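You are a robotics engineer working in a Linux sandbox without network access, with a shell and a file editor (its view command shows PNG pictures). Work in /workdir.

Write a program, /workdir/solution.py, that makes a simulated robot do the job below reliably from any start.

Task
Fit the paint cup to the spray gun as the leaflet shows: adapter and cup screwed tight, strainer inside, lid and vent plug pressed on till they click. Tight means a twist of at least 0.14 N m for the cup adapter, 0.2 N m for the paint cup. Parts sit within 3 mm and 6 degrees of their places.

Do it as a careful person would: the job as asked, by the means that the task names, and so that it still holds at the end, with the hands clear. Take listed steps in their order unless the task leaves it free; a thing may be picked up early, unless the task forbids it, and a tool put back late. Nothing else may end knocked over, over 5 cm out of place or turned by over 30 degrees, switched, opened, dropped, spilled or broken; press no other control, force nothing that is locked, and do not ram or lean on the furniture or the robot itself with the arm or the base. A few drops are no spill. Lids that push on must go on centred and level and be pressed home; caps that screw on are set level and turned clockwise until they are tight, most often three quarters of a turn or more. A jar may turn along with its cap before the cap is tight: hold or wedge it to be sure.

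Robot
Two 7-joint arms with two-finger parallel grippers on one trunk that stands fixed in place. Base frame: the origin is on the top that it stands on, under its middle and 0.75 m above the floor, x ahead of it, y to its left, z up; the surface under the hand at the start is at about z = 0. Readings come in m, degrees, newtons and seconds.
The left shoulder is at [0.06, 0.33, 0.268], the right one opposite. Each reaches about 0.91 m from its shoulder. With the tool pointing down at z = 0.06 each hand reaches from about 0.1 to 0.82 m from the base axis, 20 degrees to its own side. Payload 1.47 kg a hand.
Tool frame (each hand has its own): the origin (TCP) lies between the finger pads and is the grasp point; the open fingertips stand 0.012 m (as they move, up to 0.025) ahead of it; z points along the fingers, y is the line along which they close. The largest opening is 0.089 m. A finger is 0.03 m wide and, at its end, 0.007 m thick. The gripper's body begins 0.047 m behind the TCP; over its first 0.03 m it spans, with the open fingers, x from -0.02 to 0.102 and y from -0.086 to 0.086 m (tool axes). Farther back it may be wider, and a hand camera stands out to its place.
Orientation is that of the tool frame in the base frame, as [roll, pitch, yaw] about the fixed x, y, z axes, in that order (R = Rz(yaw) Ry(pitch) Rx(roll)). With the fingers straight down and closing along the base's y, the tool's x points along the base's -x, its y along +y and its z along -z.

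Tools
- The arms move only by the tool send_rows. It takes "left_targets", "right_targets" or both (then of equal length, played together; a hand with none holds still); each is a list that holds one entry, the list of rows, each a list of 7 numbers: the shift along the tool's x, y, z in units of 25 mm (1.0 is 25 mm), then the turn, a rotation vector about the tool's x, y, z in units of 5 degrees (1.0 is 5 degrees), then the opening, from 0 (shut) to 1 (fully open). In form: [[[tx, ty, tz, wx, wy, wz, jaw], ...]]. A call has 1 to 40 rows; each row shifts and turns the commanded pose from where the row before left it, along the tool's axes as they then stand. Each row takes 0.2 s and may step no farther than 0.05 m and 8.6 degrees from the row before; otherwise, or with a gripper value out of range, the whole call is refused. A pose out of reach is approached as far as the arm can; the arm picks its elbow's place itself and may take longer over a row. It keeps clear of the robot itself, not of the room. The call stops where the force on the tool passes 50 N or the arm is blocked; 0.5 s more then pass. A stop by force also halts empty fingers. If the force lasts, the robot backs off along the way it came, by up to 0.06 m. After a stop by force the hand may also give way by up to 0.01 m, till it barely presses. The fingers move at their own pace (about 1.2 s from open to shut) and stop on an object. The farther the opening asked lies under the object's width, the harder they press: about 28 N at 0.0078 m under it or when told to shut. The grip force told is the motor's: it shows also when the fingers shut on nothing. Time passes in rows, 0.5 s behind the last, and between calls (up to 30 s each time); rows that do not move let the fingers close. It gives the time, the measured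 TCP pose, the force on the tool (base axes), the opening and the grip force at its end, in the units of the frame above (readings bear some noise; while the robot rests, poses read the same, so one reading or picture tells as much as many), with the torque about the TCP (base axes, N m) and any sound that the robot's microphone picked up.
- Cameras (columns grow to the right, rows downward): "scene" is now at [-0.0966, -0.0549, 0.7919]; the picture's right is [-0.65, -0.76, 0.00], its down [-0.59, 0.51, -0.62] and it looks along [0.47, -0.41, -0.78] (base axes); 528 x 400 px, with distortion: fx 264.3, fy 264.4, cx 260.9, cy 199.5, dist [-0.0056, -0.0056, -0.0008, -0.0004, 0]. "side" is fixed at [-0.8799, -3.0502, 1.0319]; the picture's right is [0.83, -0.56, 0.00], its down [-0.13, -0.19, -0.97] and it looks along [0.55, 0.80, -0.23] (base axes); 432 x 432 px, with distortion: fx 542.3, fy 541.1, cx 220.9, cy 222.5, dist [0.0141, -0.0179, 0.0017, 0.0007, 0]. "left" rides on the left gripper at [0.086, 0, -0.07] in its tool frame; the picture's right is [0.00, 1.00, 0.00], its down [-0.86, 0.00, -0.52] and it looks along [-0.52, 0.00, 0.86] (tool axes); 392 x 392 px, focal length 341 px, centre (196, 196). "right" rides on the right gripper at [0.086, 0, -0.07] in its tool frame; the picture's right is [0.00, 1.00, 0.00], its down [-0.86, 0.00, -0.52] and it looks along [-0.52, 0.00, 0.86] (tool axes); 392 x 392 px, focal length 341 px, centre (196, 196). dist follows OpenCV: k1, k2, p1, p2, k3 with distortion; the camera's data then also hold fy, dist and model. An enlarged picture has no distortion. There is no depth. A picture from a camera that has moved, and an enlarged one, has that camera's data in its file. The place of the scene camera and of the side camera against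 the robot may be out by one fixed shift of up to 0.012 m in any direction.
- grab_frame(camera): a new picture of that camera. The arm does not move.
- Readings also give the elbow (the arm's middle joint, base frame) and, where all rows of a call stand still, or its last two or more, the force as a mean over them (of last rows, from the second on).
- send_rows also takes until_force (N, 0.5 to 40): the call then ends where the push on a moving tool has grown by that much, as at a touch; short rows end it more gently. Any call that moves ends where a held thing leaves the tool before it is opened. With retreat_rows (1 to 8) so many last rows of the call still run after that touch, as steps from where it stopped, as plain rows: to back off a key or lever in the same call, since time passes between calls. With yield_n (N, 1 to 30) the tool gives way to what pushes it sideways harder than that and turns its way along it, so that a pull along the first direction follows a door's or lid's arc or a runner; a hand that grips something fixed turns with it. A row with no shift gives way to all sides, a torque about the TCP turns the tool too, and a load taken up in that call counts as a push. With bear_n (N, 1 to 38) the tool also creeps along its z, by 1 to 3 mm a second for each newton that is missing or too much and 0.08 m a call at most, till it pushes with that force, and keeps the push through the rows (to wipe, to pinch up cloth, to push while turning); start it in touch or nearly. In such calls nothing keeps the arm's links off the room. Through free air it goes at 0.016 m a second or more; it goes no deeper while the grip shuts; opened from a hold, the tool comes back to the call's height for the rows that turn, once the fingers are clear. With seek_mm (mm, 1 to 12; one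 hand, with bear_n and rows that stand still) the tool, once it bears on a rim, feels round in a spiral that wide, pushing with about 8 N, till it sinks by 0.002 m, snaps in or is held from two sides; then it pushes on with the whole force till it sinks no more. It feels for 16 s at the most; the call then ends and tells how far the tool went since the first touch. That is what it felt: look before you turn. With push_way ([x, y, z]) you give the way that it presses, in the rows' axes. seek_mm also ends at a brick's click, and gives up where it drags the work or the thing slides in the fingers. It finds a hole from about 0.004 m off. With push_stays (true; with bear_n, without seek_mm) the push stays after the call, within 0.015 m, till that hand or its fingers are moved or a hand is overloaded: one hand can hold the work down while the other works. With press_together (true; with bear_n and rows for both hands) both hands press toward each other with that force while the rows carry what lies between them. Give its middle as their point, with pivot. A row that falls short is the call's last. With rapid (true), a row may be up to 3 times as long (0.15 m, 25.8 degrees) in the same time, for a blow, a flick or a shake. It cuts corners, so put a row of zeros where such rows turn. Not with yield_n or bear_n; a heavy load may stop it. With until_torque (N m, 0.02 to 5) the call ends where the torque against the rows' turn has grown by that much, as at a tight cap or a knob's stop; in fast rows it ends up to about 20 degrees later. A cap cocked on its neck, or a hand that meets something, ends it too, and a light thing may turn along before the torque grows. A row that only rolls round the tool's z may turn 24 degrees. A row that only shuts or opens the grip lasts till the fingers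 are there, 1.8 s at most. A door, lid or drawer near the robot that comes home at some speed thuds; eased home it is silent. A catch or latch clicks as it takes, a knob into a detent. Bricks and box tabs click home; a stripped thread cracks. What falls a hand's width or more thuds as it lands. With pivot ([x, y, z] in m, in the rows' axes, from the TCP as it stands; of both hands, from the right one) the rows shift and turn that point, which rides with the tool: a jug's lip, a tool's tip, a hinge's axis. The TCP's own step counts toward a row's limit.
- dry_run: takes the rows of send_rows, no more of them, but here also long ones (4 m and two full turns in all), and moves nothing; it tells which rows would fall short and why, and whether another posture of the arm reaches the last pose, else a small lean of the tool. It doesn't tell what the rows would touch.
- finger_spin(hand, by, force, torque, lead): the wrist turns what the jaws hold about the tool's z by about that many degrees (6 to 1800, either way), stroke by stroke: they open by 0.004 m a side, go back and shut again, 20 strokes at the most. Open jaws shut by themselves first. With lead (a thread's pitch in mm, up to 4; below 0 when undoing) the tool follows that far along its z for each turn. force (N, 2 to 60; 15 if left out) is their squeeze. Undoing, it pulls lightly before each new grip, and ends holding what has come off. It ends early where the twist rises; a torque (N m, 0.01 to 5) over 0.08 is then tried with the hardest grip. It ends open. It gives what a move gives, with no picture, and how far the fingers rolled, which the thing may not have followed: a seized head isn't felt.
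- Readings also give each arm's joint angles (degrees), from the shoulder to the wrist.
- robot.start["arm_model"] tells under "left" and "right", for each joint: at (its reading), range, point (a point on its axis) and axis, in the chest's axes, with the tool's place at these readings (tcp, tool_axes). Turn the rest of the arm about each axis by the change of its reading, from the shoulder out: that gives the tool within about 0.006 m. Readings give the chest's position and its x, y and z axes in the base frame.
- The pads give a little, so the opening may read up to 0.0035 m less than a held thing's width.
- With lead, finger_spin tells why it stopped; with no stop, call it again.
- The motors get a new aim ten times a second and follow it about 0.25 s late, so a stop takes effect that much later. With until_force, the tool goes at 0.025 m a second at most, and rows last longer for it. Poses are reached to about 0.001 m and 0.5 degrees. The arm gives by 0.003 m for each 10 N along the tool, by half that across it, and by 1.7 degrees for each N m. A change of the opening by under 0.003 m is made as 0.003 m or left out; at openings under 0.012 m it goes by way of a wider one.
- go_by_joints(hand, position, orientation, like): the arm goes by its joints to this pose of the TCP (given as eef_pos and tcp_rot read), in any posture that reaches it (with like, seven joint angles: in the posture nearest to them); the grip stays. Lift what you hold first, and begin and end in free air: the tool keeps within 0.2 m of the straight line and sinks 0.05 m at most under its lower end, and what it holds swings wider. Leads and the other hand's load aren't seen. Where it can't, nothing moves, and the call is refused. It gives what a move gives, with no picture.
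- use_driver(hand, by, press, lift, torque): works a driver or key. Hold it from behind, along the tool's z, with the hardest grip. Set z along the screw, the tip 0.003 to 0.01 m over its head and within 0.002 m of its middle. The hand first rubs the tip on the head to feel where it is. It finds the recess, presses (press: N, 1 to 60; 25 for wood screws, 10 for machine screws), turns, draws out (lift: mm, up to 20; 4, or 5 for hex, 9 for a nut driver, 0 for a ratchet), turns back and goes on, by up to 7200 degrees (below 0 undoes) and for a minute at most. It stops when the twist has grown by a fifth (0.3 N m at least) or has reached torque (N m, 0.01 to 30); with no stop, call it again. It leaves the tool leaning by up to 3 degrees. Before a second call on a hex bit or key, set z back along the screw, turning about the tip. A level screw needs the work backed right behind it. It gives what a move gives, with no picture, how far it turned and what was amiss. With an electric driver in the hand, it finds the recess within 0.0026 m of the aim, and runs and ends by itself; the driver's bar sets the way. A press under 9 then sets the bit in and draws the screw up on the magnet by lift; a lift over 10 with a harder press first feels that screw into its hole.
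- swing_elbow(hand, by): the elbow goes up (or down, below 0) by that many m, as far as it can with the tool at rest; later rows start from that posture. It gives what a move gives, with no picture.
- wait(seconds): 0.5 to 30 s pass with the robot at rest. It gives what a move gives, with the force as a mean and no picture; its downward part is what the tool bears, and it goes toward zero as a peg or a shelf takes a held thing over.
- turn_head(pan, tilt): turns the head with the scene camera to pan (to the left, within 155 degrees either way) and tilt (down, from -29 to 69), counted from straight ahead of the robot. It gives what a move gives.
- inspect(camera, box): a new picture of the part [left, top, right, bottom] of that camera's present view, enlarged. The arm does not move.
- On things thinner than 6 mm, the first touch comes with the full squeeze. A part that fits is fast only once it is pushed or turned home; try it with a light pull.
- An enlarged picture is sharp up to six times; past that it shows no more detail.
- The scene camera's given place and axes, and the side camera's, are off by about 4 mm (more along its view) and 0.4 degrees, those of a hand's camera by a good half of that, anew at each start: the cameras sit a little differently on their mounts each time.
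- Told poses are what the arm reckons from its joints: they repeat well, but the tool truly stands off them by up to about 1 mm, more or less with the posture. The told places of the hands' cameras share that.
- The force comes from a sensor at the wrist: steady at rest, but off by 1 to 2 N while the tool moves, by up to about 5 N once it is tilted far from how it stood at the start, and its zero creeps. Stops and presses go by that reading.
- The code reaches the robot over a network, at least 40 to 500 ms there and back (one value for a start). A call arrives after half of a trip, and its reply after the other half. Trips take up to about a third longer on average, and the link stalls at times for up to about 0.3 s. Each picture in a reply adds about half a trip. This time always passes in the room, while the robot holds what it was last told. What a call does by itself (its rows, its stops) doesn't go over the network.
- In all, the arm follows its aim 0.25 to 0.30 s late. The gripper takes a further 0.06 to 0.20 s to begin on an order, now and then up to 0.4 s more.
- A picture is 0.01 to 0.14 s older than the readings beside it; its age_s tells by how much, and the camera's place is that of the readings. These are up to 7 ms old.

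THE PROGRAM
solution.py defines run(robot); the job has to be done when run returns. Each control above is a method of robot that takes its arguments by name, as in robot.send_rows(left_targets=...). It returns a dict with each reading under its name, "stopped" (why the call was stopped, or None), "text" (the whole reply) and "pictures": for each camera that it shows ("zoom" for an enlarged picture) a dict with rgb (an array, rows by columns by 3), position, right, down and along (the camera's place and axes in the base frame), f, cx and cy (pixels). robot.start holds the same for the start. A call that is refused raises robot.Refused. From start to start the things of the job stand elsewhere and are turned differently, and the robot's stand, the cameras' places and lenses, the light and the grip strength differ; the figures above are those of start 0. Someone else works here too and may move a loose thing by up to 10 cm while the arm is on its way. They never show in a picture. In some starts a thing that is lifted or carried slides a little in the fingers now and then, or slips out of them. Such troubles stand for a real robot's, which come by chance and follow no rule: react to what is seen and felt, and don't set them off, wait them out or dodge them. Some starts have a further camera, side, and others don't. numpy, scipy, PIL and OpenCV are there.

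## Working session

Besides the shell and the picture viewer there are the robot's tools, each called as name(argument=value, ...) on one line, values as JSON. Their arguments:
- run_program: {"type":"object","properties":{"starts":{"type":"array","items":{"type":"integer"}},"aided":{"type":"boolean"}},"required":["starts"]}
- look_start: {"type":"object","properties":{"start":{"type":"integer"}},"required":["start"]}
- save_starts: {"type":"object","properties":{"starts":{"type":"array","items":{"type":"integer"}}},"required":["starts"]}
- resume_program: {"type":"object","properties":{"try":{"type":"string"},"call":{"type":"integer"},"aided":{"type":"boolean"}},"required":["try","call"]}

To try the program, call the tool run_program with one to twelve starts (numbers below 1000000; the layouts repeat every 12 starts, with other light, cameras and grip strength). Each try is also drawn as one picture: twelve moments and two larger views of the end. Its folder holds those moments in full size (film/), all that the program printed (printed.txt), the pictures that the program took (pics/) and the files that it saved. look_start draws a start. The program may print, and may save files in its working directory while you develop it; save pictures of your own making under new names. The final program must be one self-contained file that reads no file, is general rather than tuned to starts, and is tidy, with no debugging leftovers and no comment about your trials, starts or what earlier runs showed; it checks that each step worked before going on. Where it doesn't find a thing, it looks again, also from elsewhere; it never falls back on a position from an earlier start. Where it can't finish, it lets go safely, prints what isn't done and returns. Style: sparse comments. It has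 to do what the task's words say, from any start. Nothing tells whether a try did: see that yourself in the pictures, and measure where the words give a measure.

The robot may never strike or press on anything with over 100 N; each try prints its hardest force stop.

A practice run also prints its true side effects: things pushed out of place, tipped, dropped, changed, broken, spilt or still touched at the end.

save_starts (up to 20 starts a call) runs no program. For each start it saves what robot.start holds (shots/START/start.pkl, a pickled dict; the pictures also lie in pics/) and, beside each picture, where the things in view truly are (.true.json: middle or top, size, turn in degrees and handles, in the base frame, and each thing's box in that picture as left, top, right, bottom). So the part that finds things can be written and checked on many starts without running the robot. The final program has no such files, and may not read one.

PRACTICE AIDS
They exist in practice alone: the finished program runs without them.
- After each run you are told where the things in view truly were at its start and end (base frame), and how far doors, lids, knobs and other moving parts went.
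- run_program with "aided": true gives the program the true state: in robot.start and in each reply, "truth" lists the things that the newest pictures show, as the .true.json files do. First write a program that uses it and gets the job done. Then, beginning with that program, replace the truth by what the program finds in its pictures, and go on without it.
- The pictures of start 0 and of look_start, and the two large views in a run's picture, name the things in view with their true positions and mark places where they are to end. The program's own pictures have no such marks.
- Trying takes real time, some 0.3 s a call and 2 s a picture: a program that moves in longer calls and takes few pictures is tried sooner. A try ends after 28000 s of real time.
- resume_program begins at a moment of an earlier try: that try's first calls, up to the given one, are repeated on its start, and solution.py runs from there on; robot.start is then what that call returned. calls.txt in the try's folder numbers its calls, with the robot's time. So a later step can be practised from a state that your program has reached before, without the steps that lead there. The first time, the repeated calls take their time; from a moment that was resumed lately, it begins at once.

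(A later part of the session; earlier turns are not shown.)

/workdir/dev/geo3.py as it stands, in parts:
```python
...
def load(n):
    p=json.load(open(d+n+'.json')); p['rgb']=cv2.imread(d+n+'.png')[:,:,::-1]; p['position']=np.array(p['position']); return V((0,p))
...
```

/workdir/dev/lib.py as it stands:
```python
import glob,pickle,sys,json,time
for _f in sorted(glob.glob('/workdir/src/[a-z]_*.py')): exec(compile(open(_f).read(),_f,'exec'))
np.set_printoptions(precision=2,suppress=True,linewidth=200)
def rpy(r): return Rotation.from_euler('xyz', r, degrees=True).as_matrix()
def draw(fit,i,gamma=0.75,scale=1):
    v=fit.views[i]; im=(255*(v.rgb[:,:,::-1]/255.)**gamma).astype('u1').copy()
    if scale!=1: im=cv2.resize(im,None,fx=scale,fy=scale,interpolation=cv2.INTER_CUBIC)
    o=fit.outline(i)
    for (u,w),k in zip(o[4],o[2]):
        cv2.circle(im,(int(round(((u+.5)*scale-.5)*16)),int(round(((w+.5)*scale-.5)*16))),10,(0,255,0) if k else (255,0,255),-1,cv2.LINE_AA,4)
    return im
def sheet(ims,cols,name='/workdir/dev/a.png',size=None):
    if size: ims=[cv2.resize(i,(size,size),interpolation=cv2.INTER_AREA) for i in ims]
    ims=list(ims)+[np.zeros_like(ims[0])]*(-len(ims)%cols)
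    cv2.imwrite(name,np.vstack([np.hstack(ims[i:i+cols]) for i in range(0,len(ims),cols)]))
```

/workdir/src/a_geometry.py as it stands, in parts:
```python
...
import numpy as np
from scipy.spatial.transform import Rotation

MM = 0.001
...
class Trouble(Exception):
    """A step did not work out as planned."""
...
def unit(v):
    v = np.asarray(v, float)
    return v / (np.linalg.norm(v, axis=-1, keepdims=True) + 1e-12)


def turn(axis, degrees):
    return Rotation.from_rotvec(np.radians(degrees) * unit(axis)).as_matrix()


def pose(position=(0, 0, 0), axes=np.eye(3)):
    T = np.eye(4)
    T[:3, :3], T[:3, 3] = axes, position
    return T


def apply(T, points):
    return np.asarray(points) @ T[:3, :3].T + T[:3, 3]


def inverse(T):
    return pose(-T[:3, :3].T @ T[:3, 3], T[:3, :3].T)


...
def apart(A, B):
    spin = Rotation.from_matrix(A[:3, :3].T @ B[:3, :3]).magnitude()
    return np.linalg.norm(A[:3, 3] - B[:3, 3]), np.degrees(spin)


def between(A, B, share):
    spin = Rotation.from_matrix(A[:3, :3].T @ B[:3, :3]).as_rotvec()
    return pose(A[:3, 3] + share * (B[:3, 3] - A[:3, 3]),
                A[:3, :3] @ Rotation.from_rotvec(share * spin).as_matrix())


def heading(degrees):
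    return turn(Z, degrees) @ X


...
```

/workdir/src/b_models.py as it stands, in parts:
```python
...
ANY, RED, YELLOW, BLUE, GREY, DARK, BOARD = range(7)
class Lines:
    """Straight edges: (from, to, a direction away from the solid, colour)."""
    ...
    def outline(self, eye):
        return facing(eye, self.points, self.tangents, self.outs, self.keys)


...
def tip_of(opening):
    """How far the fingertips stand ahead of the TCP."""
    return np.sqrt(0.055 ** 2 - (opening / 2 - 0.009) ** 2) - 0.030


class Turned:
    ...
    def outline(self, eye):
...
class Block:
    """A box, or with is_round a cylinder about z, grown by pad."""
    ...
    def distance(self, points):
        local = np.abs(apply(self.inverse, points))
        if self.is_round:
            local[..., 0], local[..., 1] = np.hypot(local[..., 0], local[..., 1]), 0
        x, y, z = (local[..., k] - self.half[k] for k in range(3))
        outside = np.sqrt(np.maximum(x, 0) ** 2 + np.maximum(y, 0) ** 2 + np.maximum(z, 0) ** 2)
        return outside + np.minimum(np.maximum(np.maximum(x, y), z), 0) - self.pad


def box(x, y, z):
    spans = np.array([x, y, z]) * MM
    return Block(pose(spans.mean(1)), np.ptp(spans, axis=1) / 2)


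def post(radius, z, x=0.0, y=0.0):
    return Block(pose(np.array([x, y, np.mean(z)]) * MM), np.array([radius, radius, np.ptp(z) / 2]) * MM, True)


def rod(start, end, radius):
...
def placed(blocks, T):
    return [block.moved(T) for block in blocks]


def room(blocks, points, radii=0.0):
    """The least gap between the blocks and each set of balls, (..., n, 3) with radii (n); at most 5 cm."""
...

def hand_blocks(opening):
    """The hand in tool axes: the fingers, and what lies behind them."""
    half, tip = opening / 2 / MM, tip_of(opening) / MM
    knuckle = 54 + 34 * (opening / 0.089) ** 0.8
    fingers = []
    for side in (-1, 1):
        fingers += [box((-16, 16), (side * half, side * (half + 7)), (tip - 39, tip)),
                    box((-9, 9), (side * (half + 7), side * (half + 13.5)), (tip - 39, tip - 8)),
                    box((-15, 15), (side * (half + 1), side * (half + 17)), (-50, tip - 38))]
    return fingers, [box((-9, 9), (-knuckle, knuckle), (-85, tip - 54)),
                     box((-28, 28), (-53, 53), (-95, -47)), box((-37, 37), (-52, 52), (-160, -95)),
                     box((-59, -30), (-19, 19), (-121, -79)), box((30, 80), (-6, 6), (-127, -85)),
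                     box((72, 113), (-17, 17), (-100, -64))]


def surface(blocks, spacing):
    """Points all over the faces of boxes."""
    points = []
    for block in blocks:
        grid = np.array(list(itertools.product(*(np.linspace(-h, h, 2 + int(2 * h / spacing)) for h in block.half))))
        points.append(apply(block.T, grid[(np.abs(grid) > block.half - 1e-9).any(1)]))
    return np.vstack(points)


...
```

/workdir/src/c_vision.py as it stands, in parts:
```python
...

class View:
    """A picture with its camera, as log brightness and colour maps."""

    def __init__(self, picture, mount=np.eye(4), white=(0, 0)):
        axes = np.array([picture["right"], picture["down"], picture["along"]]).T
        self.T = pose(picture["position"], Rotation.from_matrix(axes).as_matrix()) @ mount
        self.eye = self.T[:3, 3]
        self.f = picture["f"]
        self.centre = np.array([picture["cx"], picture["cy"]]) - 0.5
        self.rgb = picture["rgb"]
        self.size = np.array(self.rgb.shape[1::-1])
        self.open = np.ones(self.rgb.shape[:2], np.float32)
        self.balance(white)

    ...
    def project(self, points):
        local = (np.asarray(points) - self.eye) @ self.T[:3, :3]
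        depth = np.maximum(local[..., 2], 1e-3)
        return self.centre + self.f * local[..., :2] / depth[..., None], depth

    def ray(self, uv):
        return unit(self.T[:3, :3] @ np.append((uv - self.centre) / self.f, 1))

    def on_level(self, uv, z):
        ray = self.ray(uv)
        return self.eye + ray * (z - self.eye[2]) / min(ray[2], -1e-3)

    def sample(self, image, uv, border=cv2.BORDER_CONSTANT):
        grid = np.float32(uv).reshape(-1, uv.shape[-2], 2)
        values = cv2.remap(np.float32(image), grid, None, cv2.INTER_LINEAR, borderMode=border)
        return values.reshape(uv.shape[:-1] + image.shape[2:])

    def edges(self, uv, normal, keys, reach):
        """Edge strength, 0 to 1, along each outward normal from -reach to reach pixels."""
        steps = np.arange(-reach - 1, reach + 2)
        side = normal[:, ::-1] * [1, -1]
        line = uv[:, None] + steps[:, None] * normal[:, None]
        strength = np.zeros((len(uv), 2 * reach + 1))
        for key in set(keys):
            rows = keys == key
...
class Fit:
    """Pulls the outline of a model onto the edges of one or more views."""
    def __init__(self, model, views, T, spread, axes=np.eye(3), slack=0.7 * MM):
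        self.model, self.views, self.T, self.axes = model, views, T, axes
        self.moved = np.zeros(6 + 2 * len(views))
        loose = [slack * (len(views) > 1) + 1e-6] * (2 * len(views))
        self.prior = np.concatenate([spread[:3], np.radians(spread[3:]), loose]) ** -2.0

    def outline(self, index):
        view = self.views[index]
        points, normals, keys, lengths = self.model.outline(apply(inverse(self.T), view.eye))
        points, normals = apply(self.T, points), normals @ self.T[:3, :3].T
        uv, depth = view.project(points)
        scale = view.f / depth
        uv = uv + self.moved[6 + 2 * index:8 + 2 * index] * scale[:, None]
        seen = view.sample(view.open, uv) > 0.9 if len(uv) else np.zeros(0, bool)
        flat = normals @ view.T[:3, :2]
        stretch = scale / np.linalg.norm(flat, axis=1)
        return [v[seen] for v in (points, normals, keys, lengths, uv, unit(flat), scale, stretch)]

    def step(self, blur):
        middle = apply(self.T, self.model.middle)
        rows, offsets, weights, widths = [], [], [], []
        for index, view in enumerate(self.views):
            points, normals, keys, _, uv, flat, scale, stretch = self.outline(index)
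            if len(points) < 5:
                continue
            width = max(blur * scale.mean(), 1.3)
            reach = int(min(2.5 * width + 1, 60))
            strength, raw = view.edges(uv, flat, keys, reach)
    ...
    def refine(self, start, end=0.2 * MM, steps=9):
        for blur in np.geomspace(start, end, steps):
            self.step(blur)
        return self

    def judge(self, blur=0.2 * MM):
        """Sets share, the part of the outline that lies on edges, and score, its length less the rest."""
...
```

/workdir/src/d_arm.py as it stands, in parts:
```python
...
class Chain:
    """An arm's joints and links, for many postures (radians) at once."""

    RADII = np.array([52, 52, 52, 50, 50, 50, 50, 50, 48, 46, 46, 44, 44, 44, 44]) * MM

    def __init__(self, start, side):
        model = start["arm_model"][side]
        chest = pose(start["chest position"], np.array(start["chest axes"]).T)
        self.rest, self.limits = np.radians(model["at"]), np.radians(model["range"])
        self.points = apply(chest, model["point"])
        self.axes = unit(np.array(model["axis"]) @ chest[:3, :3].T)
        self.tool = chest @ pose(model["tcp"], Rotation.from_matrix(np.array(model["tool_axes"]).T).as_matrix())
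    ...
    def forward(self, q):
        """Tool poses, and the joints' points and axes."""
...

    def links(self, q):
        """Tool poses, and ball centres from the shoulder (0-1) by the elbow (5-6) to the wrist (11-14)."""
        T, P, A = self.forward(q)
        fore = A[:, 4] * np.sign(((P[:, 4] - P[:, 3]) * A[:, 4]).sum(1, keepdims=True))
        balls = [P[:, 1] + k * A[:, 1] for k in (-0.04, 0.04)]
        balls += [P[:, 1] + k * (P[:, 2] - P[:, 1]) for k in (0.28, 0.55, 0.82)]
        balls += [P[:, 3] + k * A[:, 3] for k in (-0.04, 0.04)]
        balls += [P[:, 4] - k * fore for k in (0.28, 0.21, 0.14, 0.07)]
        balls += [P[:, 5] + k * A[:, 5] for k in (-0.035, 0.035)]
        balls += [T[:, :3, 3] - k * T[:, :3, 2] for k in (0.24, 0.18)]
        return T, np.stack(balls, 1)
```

```bash
cd /workdir; python - <<'E'
exec(open('/workdir/dev/lib.py').read())
d=pickle.load(open('shots/0/start.pkl','rb'))
for s in ('left','right'):
    c=Chain(d,s); T,P,A=c.forward(np.zeros(7)); print(s,np.degrees(c.limits).T); print(P[0]*1000); print(A[0]); print(T[0])
for i in range(12):
    d=pickle.load(open(f'shots/{i}/start.pkl','rb')); print(d['left_joint angles'],d['right_joint angles'])
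E
```

```text
left [[-175. -116. -175.   -3. -175.  -95. -175.]
 [ 175.  118.  175.  181.  175.  178.  175.]]
[[  59.67  329.92  268.  ]
 [  59.67  329.92  268.  ]
 [  59.68  329.97  561.02]
 [ 112.2   329.95  561.09]
 [  34.7   329.93  903.5 ]
 [  34.7   329.93  903.5 ]
 [ -41.32  329.9  1000.44]]
[[ 0.  0. -1.]
 [-0.  1.  0.]
 [ 0.  0. -1.]
 [-0.  1. -0.]
 [ 0. -0. -1.]
 [-0.  1. -0.]
 [ 0. -0. -1.]]
[[-1.    0.   -0.   -0.04]
 [-0.   -1.    0.    0.33]
 [-0.    0.    1.    1.15]
 [ 0.    0.    0.    1.  ]]
right [[-175. -116. -175.   -3. -175.  -95. -175.]
 [ 175.  118.  175.  181.  175.  178.  175.]]
[[  59.93 -330.08  268.  ]
 [  59.93 -330.08  268.  ]
 [  59.98 -330.12  561.05]
 [ 112.51 -330.04  560.99]
 [  35.   -330.11  903.44]
 [  35.   -330.11  903.44]
 [ -41.   -330.16 1000.55]]
[[ 0.  0.  1.]
 [-0.  1.  0.]
 [ 0. -0.  1.]
 [-0.  1.  0.]
 [ 0.  0.  1.]
 [-0.  1. -0.]
 [ 0.  0.  1.]]
[[-1.    0.    0.   -0.04]
 [-0.   -1.    0.   -0.33]
 [ 0.    0.    1.    1.15]
 [ 0.    0.    0.    1.  ]]
[31.4, 10.1, 9.5, 82.1, -1.7, 88.0, -139.1] [-57.9, -34.6, 30.2, 126.8, 16.7, 84.2, 145.9]
[35.9, 1.6, 11.7, 100.3, -0.3, 78.0, -132.3] [-63.8, -24.0, 27.7, 121.5, 11.1, 80.2, 139.9]
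[48.3, 7.5, 3.1, 95.1, -0.4, 77.5, -128.5] [-63.4, -24.1, 28.1, 126.1, 11.5, 75.7, 139.7]
[25.3, 9.5, 16.1, 86.5, -2.7, 84.3, -138.5] [-65.3, -20.6, 37.7, 121.0, 12.8, 75.9, 147.3]
[39.5, 6.3, 11.4, 91.1, -1.2, 82.7, -129.0] [-85.8, -14.9, -2.6, 111.3, -0.7, 83.5, 91.8]
[38.8, -0.3, 6.4, 90.5, 0.1, 89.7, -134.9] [-79.5, -15.4, -8.0, 115.8, -2.2, 79.5, 93.2]
[39.9, 1.1, 6.3, 90.5, -0.2, 88.4, -133.8] [-87.7, -15.3, -1.0, 120.4, -0.3, 74.9, 91.4]
[31.5, 10.9, 10.1, 81.7, -1.9, 87.6, -138.4] [-60.8, -28.1, 24.4, 112.3, 11.2, 93.5, 141.7]
[38.0, -15.5, -1.7, 108.9, -0.5, 86.6, -143.5] [62.8, -39.4, -24.7, 122.9, -15.3, 93.7, -137.7]
[51.2, -5.1, 3.5, 99.7, 0.3, 85.4, -125.3] [-88.6, -15.3, -0.1, 118.5, -0.1, 76.9, 91.3]
[32.1, 11.9, 11.0, 88.5, -2.3, 79.9, -136.8] [-52.2, -37.2, 25.2, 126.6, 15.1, 87.9, 147.8]
[48.4, -5.2, 5.8, 97.3, 0.5, 87.9, -125.7] [-74.8, -14.9, 2.7, 111.7, 0.6, 83.3, 107.8]
```

```bash
cd /workdir; cat > dev/t9.py <<'E'
exec(open('/workdir/dev/lib.py').read())
def links(self,q):
    T,P,A=self.forward(q)
    up=unit(P[:,2]-P[:,1]); fore=A[:,4]*np.sign(((P[:,4]-P[:,3])*A[:,4]).sum(1,keepdims=True))
    B=[(P[:,1]-0.02*A[:,1],55),(P[:,1]+0.085*A[:,1],50),(P[:,1]+0.085*A[:,1]+0.065*up,46),(P[:,1]+0.045*A[:,1]+0.125*up,46),(P[:,1]+0.18*up,48),(P[:,1]+0.24*up,48),
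       (P[:,3]+0.015*A[:,3],52),(P[:,3]-0.075*A[:,3],48),(P[:,3]-0.075*A[:,3]+0.07*fore,44),(P[:,4]-0.215*fore-0.04*A[:,3],44)]
    B+=[(P[:,4]-k*fore,44) for k in (0.16,0.10)]
    B+=[(P[:,5]+0.055*A[:,5]-0.05*fore,36),(P[:,5]+0.045*A[:,5],42),(P[:,5]-0.015*A[:,5],46)]
    B+=[(T[:,:3,3]-k*T[:,:3,2],44) for k in (0.25,0.185)]
    return T,np.stack([b for b,r in B],1),np.array([r for b,r in B])*MM
ims=[]
for i in (0,4,8,11):
    d=pickle.load(open(f'shots/{i}/start.pkl','rb')); v=View(d['pictures']['scene']); im=cv2.resize(v.rgb[:,:,::-1],None,fx=1.5,fy=1.5)
    for s in ('left','right'):
        c=Chain(d,s); T,B,RR=links(c,np.radians(d[s+'_joint angles'])); uv,z=v.project(B[0])
        for p,zz,r in zip(uv,z,RR): cv2.circle(im,tuple(int(a*1.5) for a in p),int(1.5*r*v.f/zz),(0,0,255),1)
    ims.append(im)
sheet(ims,2)
E
python dev/t9.py
```

```text
(no output)
```

View /workdir/dev/a.png

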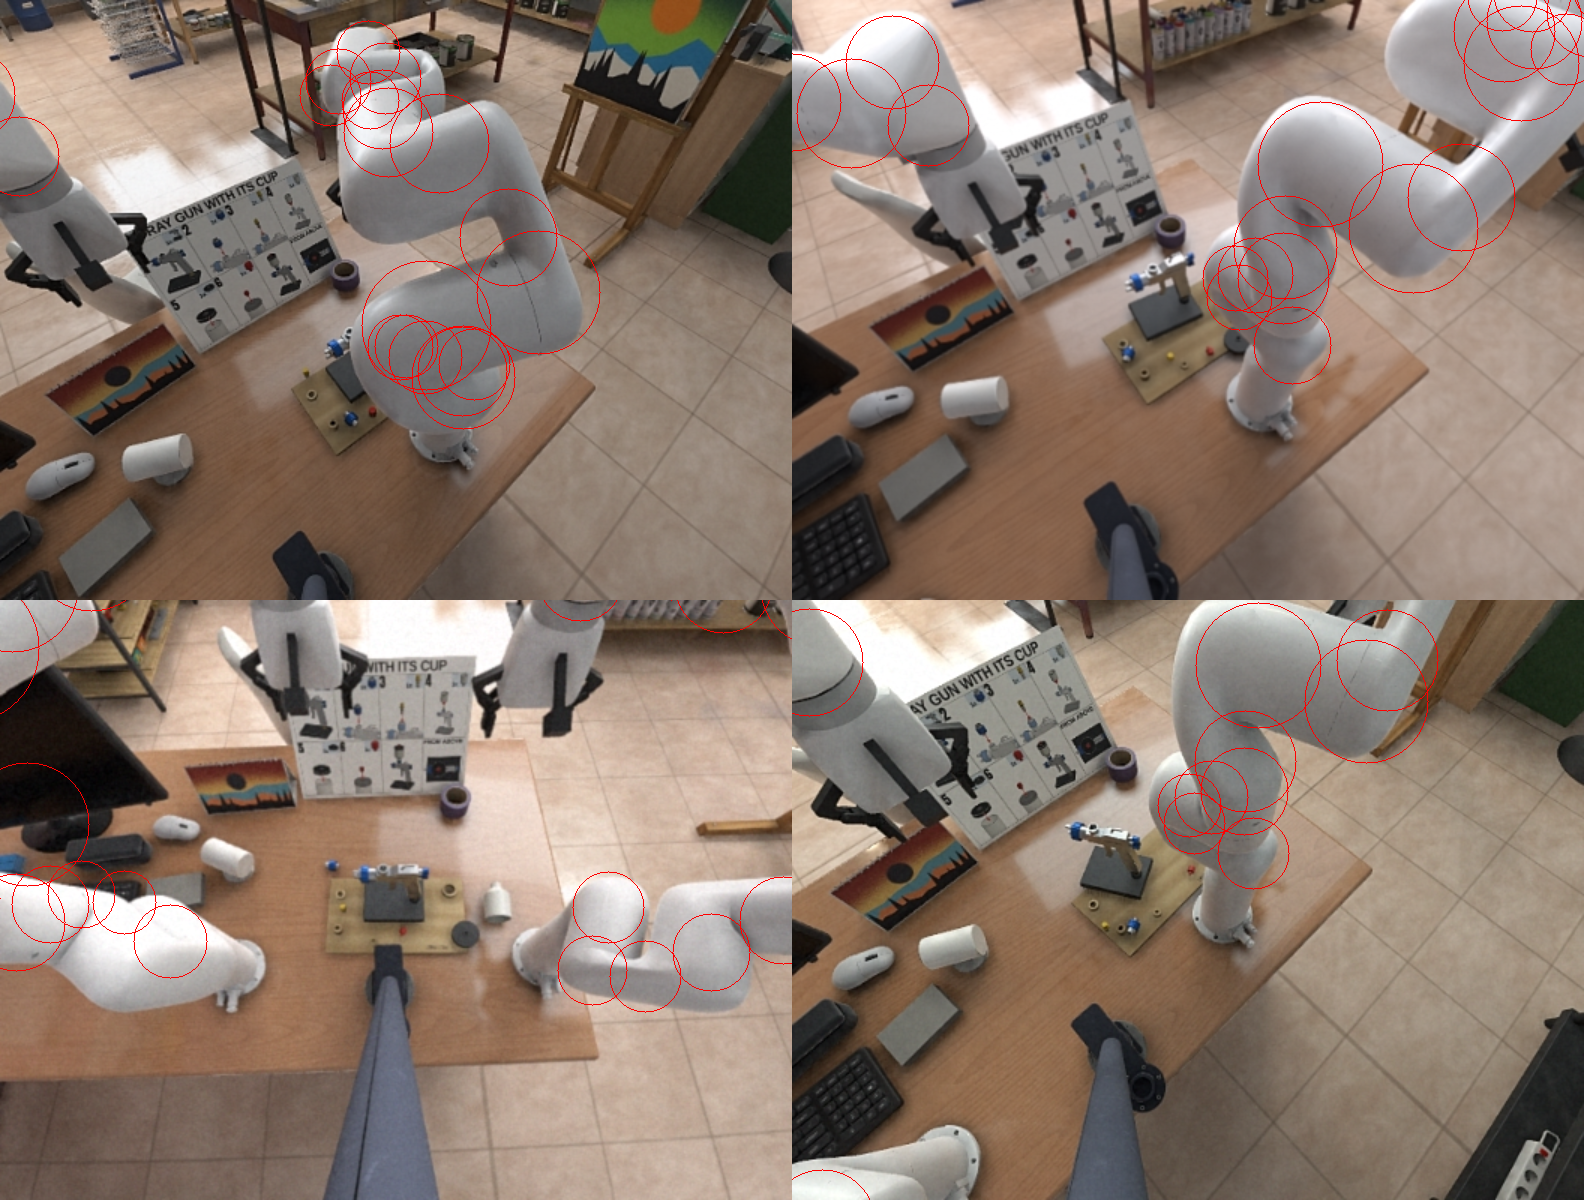

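```bash
cd /workdir; python - <<'E'
import re
s=open('src/d_arm.py').read()
s=s.replace("RADII = np.array([52, 52, 52, 50, 50, 50, 50, 50, 48, 46, 46, 44, 44, 44, 44]) * MM",
"RADII = np.array([55, 50, 46, 46, 48, 48, 52, 50, 42, 42, 48, 46, 36, 42, 46, 44, 42]) * MM\n    LEVERS = np.array([0.5, 0.55, 0.4, 0.45, 0.22, 0.28, 0.11])")
i=s.index("    def links(self, q):")
s=s[:i]+'''    def links(self, q):
        """Tool poses, and ball centres along the upper arm (0-6), the forearm (7-11) and the wrist (12-16)."""
        T, P, A = self.forward(q)
        upper, (a, b, c) = unit(P[:, 2] - P[:, 1]), (np.sign(self.axes[0, 2]) * A[:, k] for k in (1, 3, 5))
        fore = A[:, 4] * np.sign(((P[:, 4] - P[:, 3]) * A[:, 4]).sum(1, keepdims=True))
        shoulder, elbow, wrist, bend = P[:, 1], P[:, 3], P[:, 4], P[:, 4] - 0.2 * fore
        balls = [shoulder + out * a + up * upper
                 for out, up in ((-0.02, 0), (0.085, 0), (0.085, 0.065), (0.045, 0.125), (0, 0.18), (0, 0.24))]
        balls += [elbow + 0.015 * b, elbow - 0.085 * b, (elbow + bend) / 2 - 0.1 * b, bend - 0.08 * b,
                  wrist - 0.18 * fore, wrist - 0.11 * fore,
                  wrist + 0.055 * c - 0.05 * fore, wrist + 0.045 * c, wrist - 0.015 * c]
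        balls += [T[:, :3, 3] - back * T[:, :3, 2] for back in (0.25, 0.185)]
        return T, np.stack(balls, 1)

    def gap(self, q, blocks, balls):
        """The least room at each posture, against the blocks and against the arm itself."""
        T, links = self.links(q)
        hand, radii = spread(T, balls[0]), balls[1]
        gaps = [room(blocks + self.stand, hand, radii), room(blocks, links[:, 1:], self.RADII[1:] + 0.005),
                room(self.stand, links[:, 8:], self.RADII[8:]),
                (mutual(hand, links[:, :12]) - radii[:, None] - self.RADII[:12]).min((1, 2)),
                (mutual(links[:, 11:], links[:, :5]) - self.RADII[11:, None] - self.RADII[:5]).min((1, 2))]
        return np.min(gaps, 0)

    def route(self, start, goal, blocks, balls, random):
        """A short way through free postures: a road map whose edges are checked as they are needed."""
        ends = np.array([start, goal])
        tight = np.minimum(self.gap(ends, blocks, balls), 0.02) - 2 * MM

        def free(q):
            far = np.abs(q[:, None] - ends) @ self.LEVERS
            return self.gap(q, blocks, balls) >= np.minimum((tight + 0.08 * far).min(1), 0.02)

        def passable(a, b):
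            q = a + np.linspace(0, 1, 3 + int(np.abs(b - a) @ self.LEVERS / 0.025))[1:-1, None] * (b - a)
            return all(free(q[k::5]).all() for k in (2, 0, 4, 1, 3) if k < len(q))

        if passable(start, goal):
            return [start, goal]
        for count, width in ((80, 0.35), (200, 0.6), (400, 1.0)):
            nodes = start + np.clip(random.uniform(-0.3, 1.3, (count, 1)), 0, 1) * (goal - start)
            nodes += random.normal(0, width, (count, 7)) * random.uniform(0.2, 1, (count, 1))
            nodes = np.clip(nodes, self.limits[:, 0] + 0.1, self.limits[:, 1] - 0.1)
            nodes = np.vstack([ends, nodes[free(nodes)]])
            lengths = np.linalg.norm((nodes[:, None] - nodes) * self.LEVERS, axis=2) ** 1.3 + 0.03
            checked = set()
            for _ in range(count):
                before = dijkstra(lengths, indices=1, return_predecessors=True)[1]
                way = [0]
                while before[way[-1]] >= 0:
                    way.append(before[way[-1]])
                if way[-1] != 1:
                    break
                for edge in zip(way, way[1:]):
                    if edge not in checked and not passable(*nodes[list(edge)]):
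                        lengths[edge] = lengths[edge[::-1]] = 0
                        break
                    checked.add(edge)
                else:
                    return list(nodes[way])
        raise Trouble("no free way for the arm")


'''
open('src/d_arm.py','w').write(s)
s=open('src/a_geometry.py').read()
s=s.replace("from scipy.spatial.transform import Rotation\n","from scipy.sparse.csgraph import dijkstra\nfrom scipy.spatial.transform import Rotation\n")
s=s.replace('''def inverse(T):''','''def spread(poses, points):
    return points @ poses[..., :3, :3].swapaxes(-1, -2) + poses[..., None, :3, 3]


def mutual(a, b):
    squares = (a * a).sum(-1)[..., None] + (b * b).sum(-1)[..., None, :] - 2 * a @ b.swapaxes(-1, -2)
    return np.sqrt(np.maximum(squares, 0))


def inverse(T):''')
open('src/a_geometry.py','w').write(s)
E
python - <<'E'
import pickle
d=pickle.load(open('/workdir/runs/007_start0/out.pkl','rb'))
print(type(d), len(d))
import json
t=json.load(open('/workdir/shots/0/pics/000_side.true.json')) if __import__('os').path.exists('/workdir/shots/0/pics/000_side.true.json') else None
print(__import__('os').listdir('/workdir/shots/0/pics'))
for k in (t if isinstance(t,list) else t.items()): print(str(k)[:260])
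E
cat runs/007_start0/calls.txt | head -12; cat dev/lay.py
```

```text
<class 'list'> 19
['000_scene.png', '000_left.json', '000_left.png', '000_side.true.json', '000_scene.json', '000_scene.true.json', '000_right.true.json', '000_right.png', '000_left.true.json', '000_side.json', '000_right.json', '000_side.png']
('time_s', 0.0)
('things', [{'name': 'spray gun', 'centre': [0.27, -0.294, 0.098], 'size': [0.146, 0.1, 0.179], 'yaw': -93.0, 'tilt': 0, 'foot_top_z': [0.008, 0.187], 'box': [103, 249, 123, 284]}, {'name': 'paint strainer', 'centre': [0.34, -0.196, 0.017], 'size': [0.014, 0.0
1 2.8 s send_rows
2 3.8 s send_rows
3 5.7 s send_rows
4 7.4 s wait
5 7.7 s inspect
6 10.1 s send_rows
7 11.8 s wait
8 12.0 s inspect
9 14.4 s send_rows
10 16.1 s wait
11 16.4 s inspect
12 18.8 s send_rows
import json,glob,pickle,sys
for i in map(int,sys.argv[1:]):
    th={}
    for f in glob.glob(f'shots/{i}/pics/*.true.json'):
        for t in json.load(open(f))['things']: th[t['name']]=t
    d=pickle.load(open(f'shots/{i}/start.pkl','rb'))
    print('==',i,'L',d['left_eef_pos'],d['left_tcp_rot'],'R',d['right_eef_pos'],d['right_tcp_rot'],'chest',d['chest position'],d['head pan, tilt'],list(d['pictures']))
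    for n,t in th.items():
        if 'size' in t: print('   ',n,t['centre'],t['size'],t.get('yaw'),t.get('tilt'),t.get('foot_top_z'))
```

```bash
cd /workdir; sed -i 's/spread(T, balls/apply_all(T, balls/' src/d_arm.py; sed -i 's/def spread(poses/def apply_all(poses/' src/a_geometry.py
python - <<'E'
s=open('src/c_vision.py').read()
s=s.replace('''    def __init__(self, picture, mount=np.eye(4), white=(0, 0)):
        axes = np.array([picture["right"], picture["down"], picture["along"]]).T
        self.T = pose(picture["position"], Rotation.from_matrix(axes).as_matrix()) @ mount
        self.eye = self.T[:3, 3]
''','''    def __init__(self, picture, T, white=(0, 0)):
        self.T, self.eye = T, T[:3, 3]
''')
s=s.replace('''class View:''','''def camera_of(picture):
    axes = np.array([picture["right"], picture["down"], picture["along"]]).T
    return pose(picture["position"], Rotation.from_matrix(axes).as_matrix())


class View:''')
s=s.replace('''        self.open = np.ones(self.rgb.shape[:2], np.float32)
''','''        self.front = np.full(self.rgb.shape[:2], 9, np.float32)
''')
s=s.replace('''    def ray(self, uv):
        return unit(self.T[:3, :3] @ np.append((uv - self.centre) / self.f, 1))

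    def on_level(self, uv, z):
        ray = self.ray(uv)
        return self.eye + ray * (z - self.eye[2]) / min(ray[2], -1e-3)
''','''    def ray(self, uv):
        return unit((uv - self.centre) / self.f @ self.T[:3, :2].T + self.T[:3, 2])

    def on_level(self, uv, z):
        ray = self.ray(uv)
        return self.eye + ray * (z - self.eye[2]) / np.minimum(ray[..., 2:], -1e-3)

    def hide(self, blocks):
        """Notes how far each line of sight runs before it meets one of the blocks."""
        rays = self.ray(np.dstack(np.meshgrid(*(np.arange(1.5, n, 4) for n in self.size))))
        front = np.min([block.entry(self.eye, rays) for block in blocks], 0).clip(0, 9).astype(np.float32)
        front = cv2.resize(cv2.erode(front, np.ones((3, 3))), tuple(self.size), interpolation=cv2.INTER_NEAREST)
        self.front = np.minimum(self.front, front)
        return self

    def shows(self, points):
        uv, depth = self.project(points)
        return (depth > 0.02) & (self.sample(self.front, uv) > np.linalg.norm(points - self.eye, axis=-1) - 2 * MM)
''')
s=s.replace('''        self.model, self.views, self.T, self.axes = model, views, T, axes
''','''        self.models = model if isinstance(model, list) else [model] * len(views)
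        self.views, self.T, self.axes = views, T, axes
''')
s=s.replace("self.model.outline(apply(inverse(self.T), view.eye))","self.models[index].outline(apply(inverse(self.T), view.eye))")
s=s.replace("self.model.middle","self.models[0].middle")
s=s.replace("seen = view.sample(view.open, uv) > 0.9 if len(uv) else np.zeros(0, bool)","seen = view.shows(points) if len(uv) else np.zeros(0, bool)")
s=s.replace("(self.sample(self.front, uv) > np","(self.sample(self.front, uv) * ((uv > 1) & (uv < self.size - 2)).all(-1) > np")
open('src/c_vision.py','w').write(s)
s=open('src/b_models.py').read()
s=s.replace('''        return outside + np.minimum(np.maximum(np.maximum(x, y), z), 0) - self.pad
''','''        return outside + np.minimum(np.maximum(np.maximum(x, y), z), 0) - self.pad

    def entry(self, eye, rays):
        """How far each ray runs before it enters."""
        normals, half = np.eye(3), self.half + self.pad
        if self.is_round:
            normals, half = np.array([heading(a) for a in range(0, 180, 30)] + [Z]), half[[0] * 6 + [2]]
        start, run = normals @ apply(self.inverse, eye), rays @ (self.T[:3, :3] @ normals.T) + 1e-12
        middle, reach = -start / run, half / np.abs(run)
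        near, far = (middle - reach).max(-1), (middle + reach).min(-1)
        return np.where((near < far) & (near > 0), near, np.inf)
''')
s=s.replace('''def surface(blocks, spacing):''','''def finger_lines(opening):
    """The fingers' edges that the hand's own camera sees, in tool axes."""
    half, tip = opening / 2 / MM + 0.05, tip_of(opening) / MM
    lines = []
    for s in (-1, 1):
        back = s * (half + 6.77)
        lines += [((-11, s * half, tip - 1.44), (11, s * half, tip - 1.44), -s * Y, DARK),
                  ((-13.97, s * half, tip - 33), (-13.97, s * half, tip - 5), -s * Y, DARK),
                  ((16.53, back, tip - 12), (16.53, back, tip - 4), s * Y, DARK),
                  ((15.53, s * (half + 2.6), tip - 1.51), (15.53, s * (half + 5.3), tip - 1.51), Z, DARK)]
    return Lines(lines, CAMERA[:3, 3] / MM, 0.7)


def surface(blocks, spacing):''')
s=s.replace('''def hand_blocks(opening):''','''CAMERA = pose([0.086, 0, -0.07], turn(Y, -31.15) @ turn(Z, 90))
WIDEST = 0.0887


def hand_blocks(opening):''')
open('src/b_models.py','w').write(s)
E
cat > src/e_motion.py <<'E'
# ---------------------------------------------------------------- one arm of the robot

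class Arm:
    """Moves one arm, and looks through its hand's camera."""

    def __init__(self, robot, side):
        self.robot, self.side, self.chain = robot, side, Chain(robot.start, side)
        self.mount, self.white, self.calibrated = CAMERA, np.zeros(2), False
        self.take(robot.start)
        self.gape, self.settled = self.opening, True

    def take(self, reply):
        def reading(name):
            return np.array(reply[f"{self.side}_{name}"])

        self.T = pose(reading("eef_pos"), Rotation.from_euler("xyz", reading("tcp_rot"), degrees=True).as_matrix())
        self.q, self.opening = np.radians(reading("joint angles")), float(reading("opening"))
        self.force, self.torque = reading("ft_force"), reading("torque")

    def ask(self, name, **arguments):
        try:
            return getattr(self.robot, name)(**arguments)
        except self.robot.Refused as refusal:
            raise Trouble(f"{name} was refused: {refusal}") from None

    def call(self, name, **arguments):
        reply = self.ask(name, **arguments)
        self.take(reply)
        self.settled = name == "wait"
        return reply

    def settle(self):
        if not self.settled:
            self.call("wait", seconds=0.6)

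    def send(self, rows, **options):
        jaw = float(np.clip(self.gape / WIDEST, 0, 1))
        rows = [[float(v) for v in row] + [jaw] for row in rows]
        return self.call("send_rows", **{f"{self.side}_targets": [rows]}, **options)

    def move(self, goal, step=0.02, **options):
        """Goes straight to a pose; a short way is taken in rows of about step."""
        far, spin = apart(self.T, goal)
        count = int(np.clip(np.ceil(max(far / step, spin / 6)), 1, 40))
        poses = [between(self.T, goal, k / count) for k in range(count + 1)]
        steps = [inverse(a) @ b for a, b in zip(poses, poses[1:])]
        return self.send([[*S[:3, 3] / 0.025, *Rotation.from_matrix(S[:3, :3]).as_rotvec(degrees=True) / 5]
                          for S in steps], **options)

    def reach(self, goal, within=1.5 * MM, **options):
        """Goes straight to a pose, and makes sure that it got there."""
        for _ in range(3):
            reply = self.move(goal, **options)
            far, spin = apart(self.T, goal)
            if far < within and spin < within / 0.05 * 57.3:
                return
            if reply["stopped"]:
                break
        if reply["stopped"] or far > 2.5 * MM or spin > 2:
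            raise Trouble(f"the {self.side} hand stopped {far / MM:.0f} mm short ({reply['stopped']})")

    def jaws(self, gape):
        self.gape = gape
        return self.send([np.zeros(6)])

    def follow(self, way):
        """Goes through postures, in hops short enough to keep to the planned way."""
        for a, b in zip(way, way[1:]):
            count = int(np.ceil(np.abs(b - a) @ Chain.LEVERS / 0.45))
            for k in range(1, count + 1):
                q = a + (b - a) * k / count
                T = self.chain.forward(q)[0][0]
                reply = self.call("go_by_joints", hand=self.side, position=T[:3, 3].tolist(),
                                  orientation=Rotation.from_matrix(T[:3, :3]).as_euler("xyz", degrees=True).tolist(),
                                  like=np.degrees(q).tolist())
                if reply["stopped"] or np.abs(self.q - q) @ Chain.LEVERS > 0.2:
                    raise Trouble(f"the {self.side} arm left its way ({reply['stopped']})")

    def blocks(self):
        balls = self.chain.links(self.q)[1][0]
        return ([Block(pose(c), (0, 0, 0), pad=r) for c, r in zip(balls, Chain.RADII)] + self.chain.stand
                + placed(sum(hand_blocks(self.opening), []), self.T))

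    def picture(self, box=None):
        self.settle()
        if box is None:
            picture = self.ask("grab_frame", camera=self.side)["pictures"][self.side]
        else:
            picture = self.ask("inspect", camera=self.side, box=[int(v) for v in box])["pictures"]["zoom"]
        # The picture tells the tool's axes more finely than the readings do.
        self.T = pose(self.T[:3, 3], camera_of(picture)[:3, :3] @ CAMERA[:3, :3].T)
        return picture

    def look(self, point=None, size=0.0):
        """A view of everything, or of a field of this size round a point."""
        box = None
        if point is not None:
            local = apply(inverse(self.T @ self.mount), point)
            scale = 341 / max(local[2], 0.01)
            half = int(np.clip(size * scale / 2, 33, 196))
            middle = np.clip(196 + local[:2] * scale, half, 392 - half).astype(int)
            box = [*middle - half, *middle + half]
        view = View(self.picture(box), self.T @ self.mount, self.white)
        fingers, body = hand_blocks(self.opening)
        return view.hide(placed(fingers + body[:2], self.T))

    def calibrate(self):
        """Finds where the camera truly sits on the hand, from how it sees the fingers."""
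        models, views = [], []
        for gape, boxes in ((0.022, [(108, 216, 284, 392)]), (0.053, [(70, 140, 322, 392)]),
                            (WIDEST, [(0, 200, 192, 392), (200, 200, 392, 392)])):
            self.jaws(gape)
            for box in boxes:
                views.append(View(self.picture(box), CAMERA))
                models.append(finger_lines(self.opening))
        fit = Fit(models, views, np.eye(4), [2 * MM] * 3 + [0.15] * 3, slack=0).refine(4 * MM, steps=12).judge()
        if fit.share < 0.5:
            raise Trouble("the fingers are not seen clearly")
        self.mount, self.calibrated = inverse(fit.T) @ CAMERA, True


E
cat > dev/t10.py <<'E'
exec(open('/workdir/dev/lib.py').read())
for st in (0,4,6,9,17,23):
  for side in ('left','right'):
    D=[a for a in pickle.load(open(f'runs/006_start{st}/out.pkl','rb')) if a[0]==side]
    if not D: continue
    views=[View(p,CAMERA) for s,j,r,p in D]; models=[finger_lines(r[side+'_opening']) for s,j,r,p in D]
    t=time.time()
    fit = Fit(models, views, np.eye(4), [2 * MM] * 3 + [0.15] * 3, slack=0).refine(4 * MM, steps=12).judge()
    tw=inverse(CAMERA)@inverse(fit.T)@CAMERA
    print(st,side,tw[:3,3]*1000,Rotation.from_matrix(tw[:3,:3]).as_rotvec(degrees=True),round(fit.share,2),time.time()-t)
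E
python dev/t10.py; python dev/fing.py | sed -n 5,16p | cut -c1-90
```

```text
0 left [ 0.88  2.22 -2.25] [0.01 0.03 0.11] 0.89 0.03289008140563965
0 right [1.76 1.44 2.33] [ 0.01  0.07 -0.09] 0.89 0.03279304504394531
4 left [-0.09 -1.91  0.93] [ 0.03 -0.11 -0.08] 0.85 0.03147149085998535
4 right [ 0.77 -1.61 -0.7 ] [ 0.02  0.08 -0.02] 0.97 0.03322768211364746
6 left [-1.05 -0.46 -2.21] [0.02 0.07 0.02] 0.9 0.03240036964416504
6 right [ 0.33 -0.04 -1.8 ] [ 0.05  0.04 -0.08] 0.95 0.03340935707092285
9 left [1.15 0.82 0.93] [-0.01  0.17 -0.03] 0.78 0.03297257423400879
9 right [ 1.2  -3.41 -2.24] [ 0.02  0.01 -0.23] 0.96 0.031673431396484375
17 left [-0.04  0.32  3.71] [ 0.02 -0.    0.05] 0.87 0.03368258476257324
17 right [0.89 2.38 2.13] [0.03 0.05 0.03] 0.94 0.036753177642822266
23 left [-0.28  1.77  1.68] [-0.06 -0.   -0.08] 0.83 0.0369870662689209
23 right [-0.82 -0.81 -1.66] [-0.02 -0.1   0.03] 0.95 0.03641152381896973Traceback (most recent call last):
  File "/workdir/dev/fing.py", line 16, in <module>
    v=View(p); v.told=v.T.copy(); v.T=CAM.copy(); v.eye=CAM[:3,3]
TypeError: View.__init__() missing 1 required positional argument: 'T'
```

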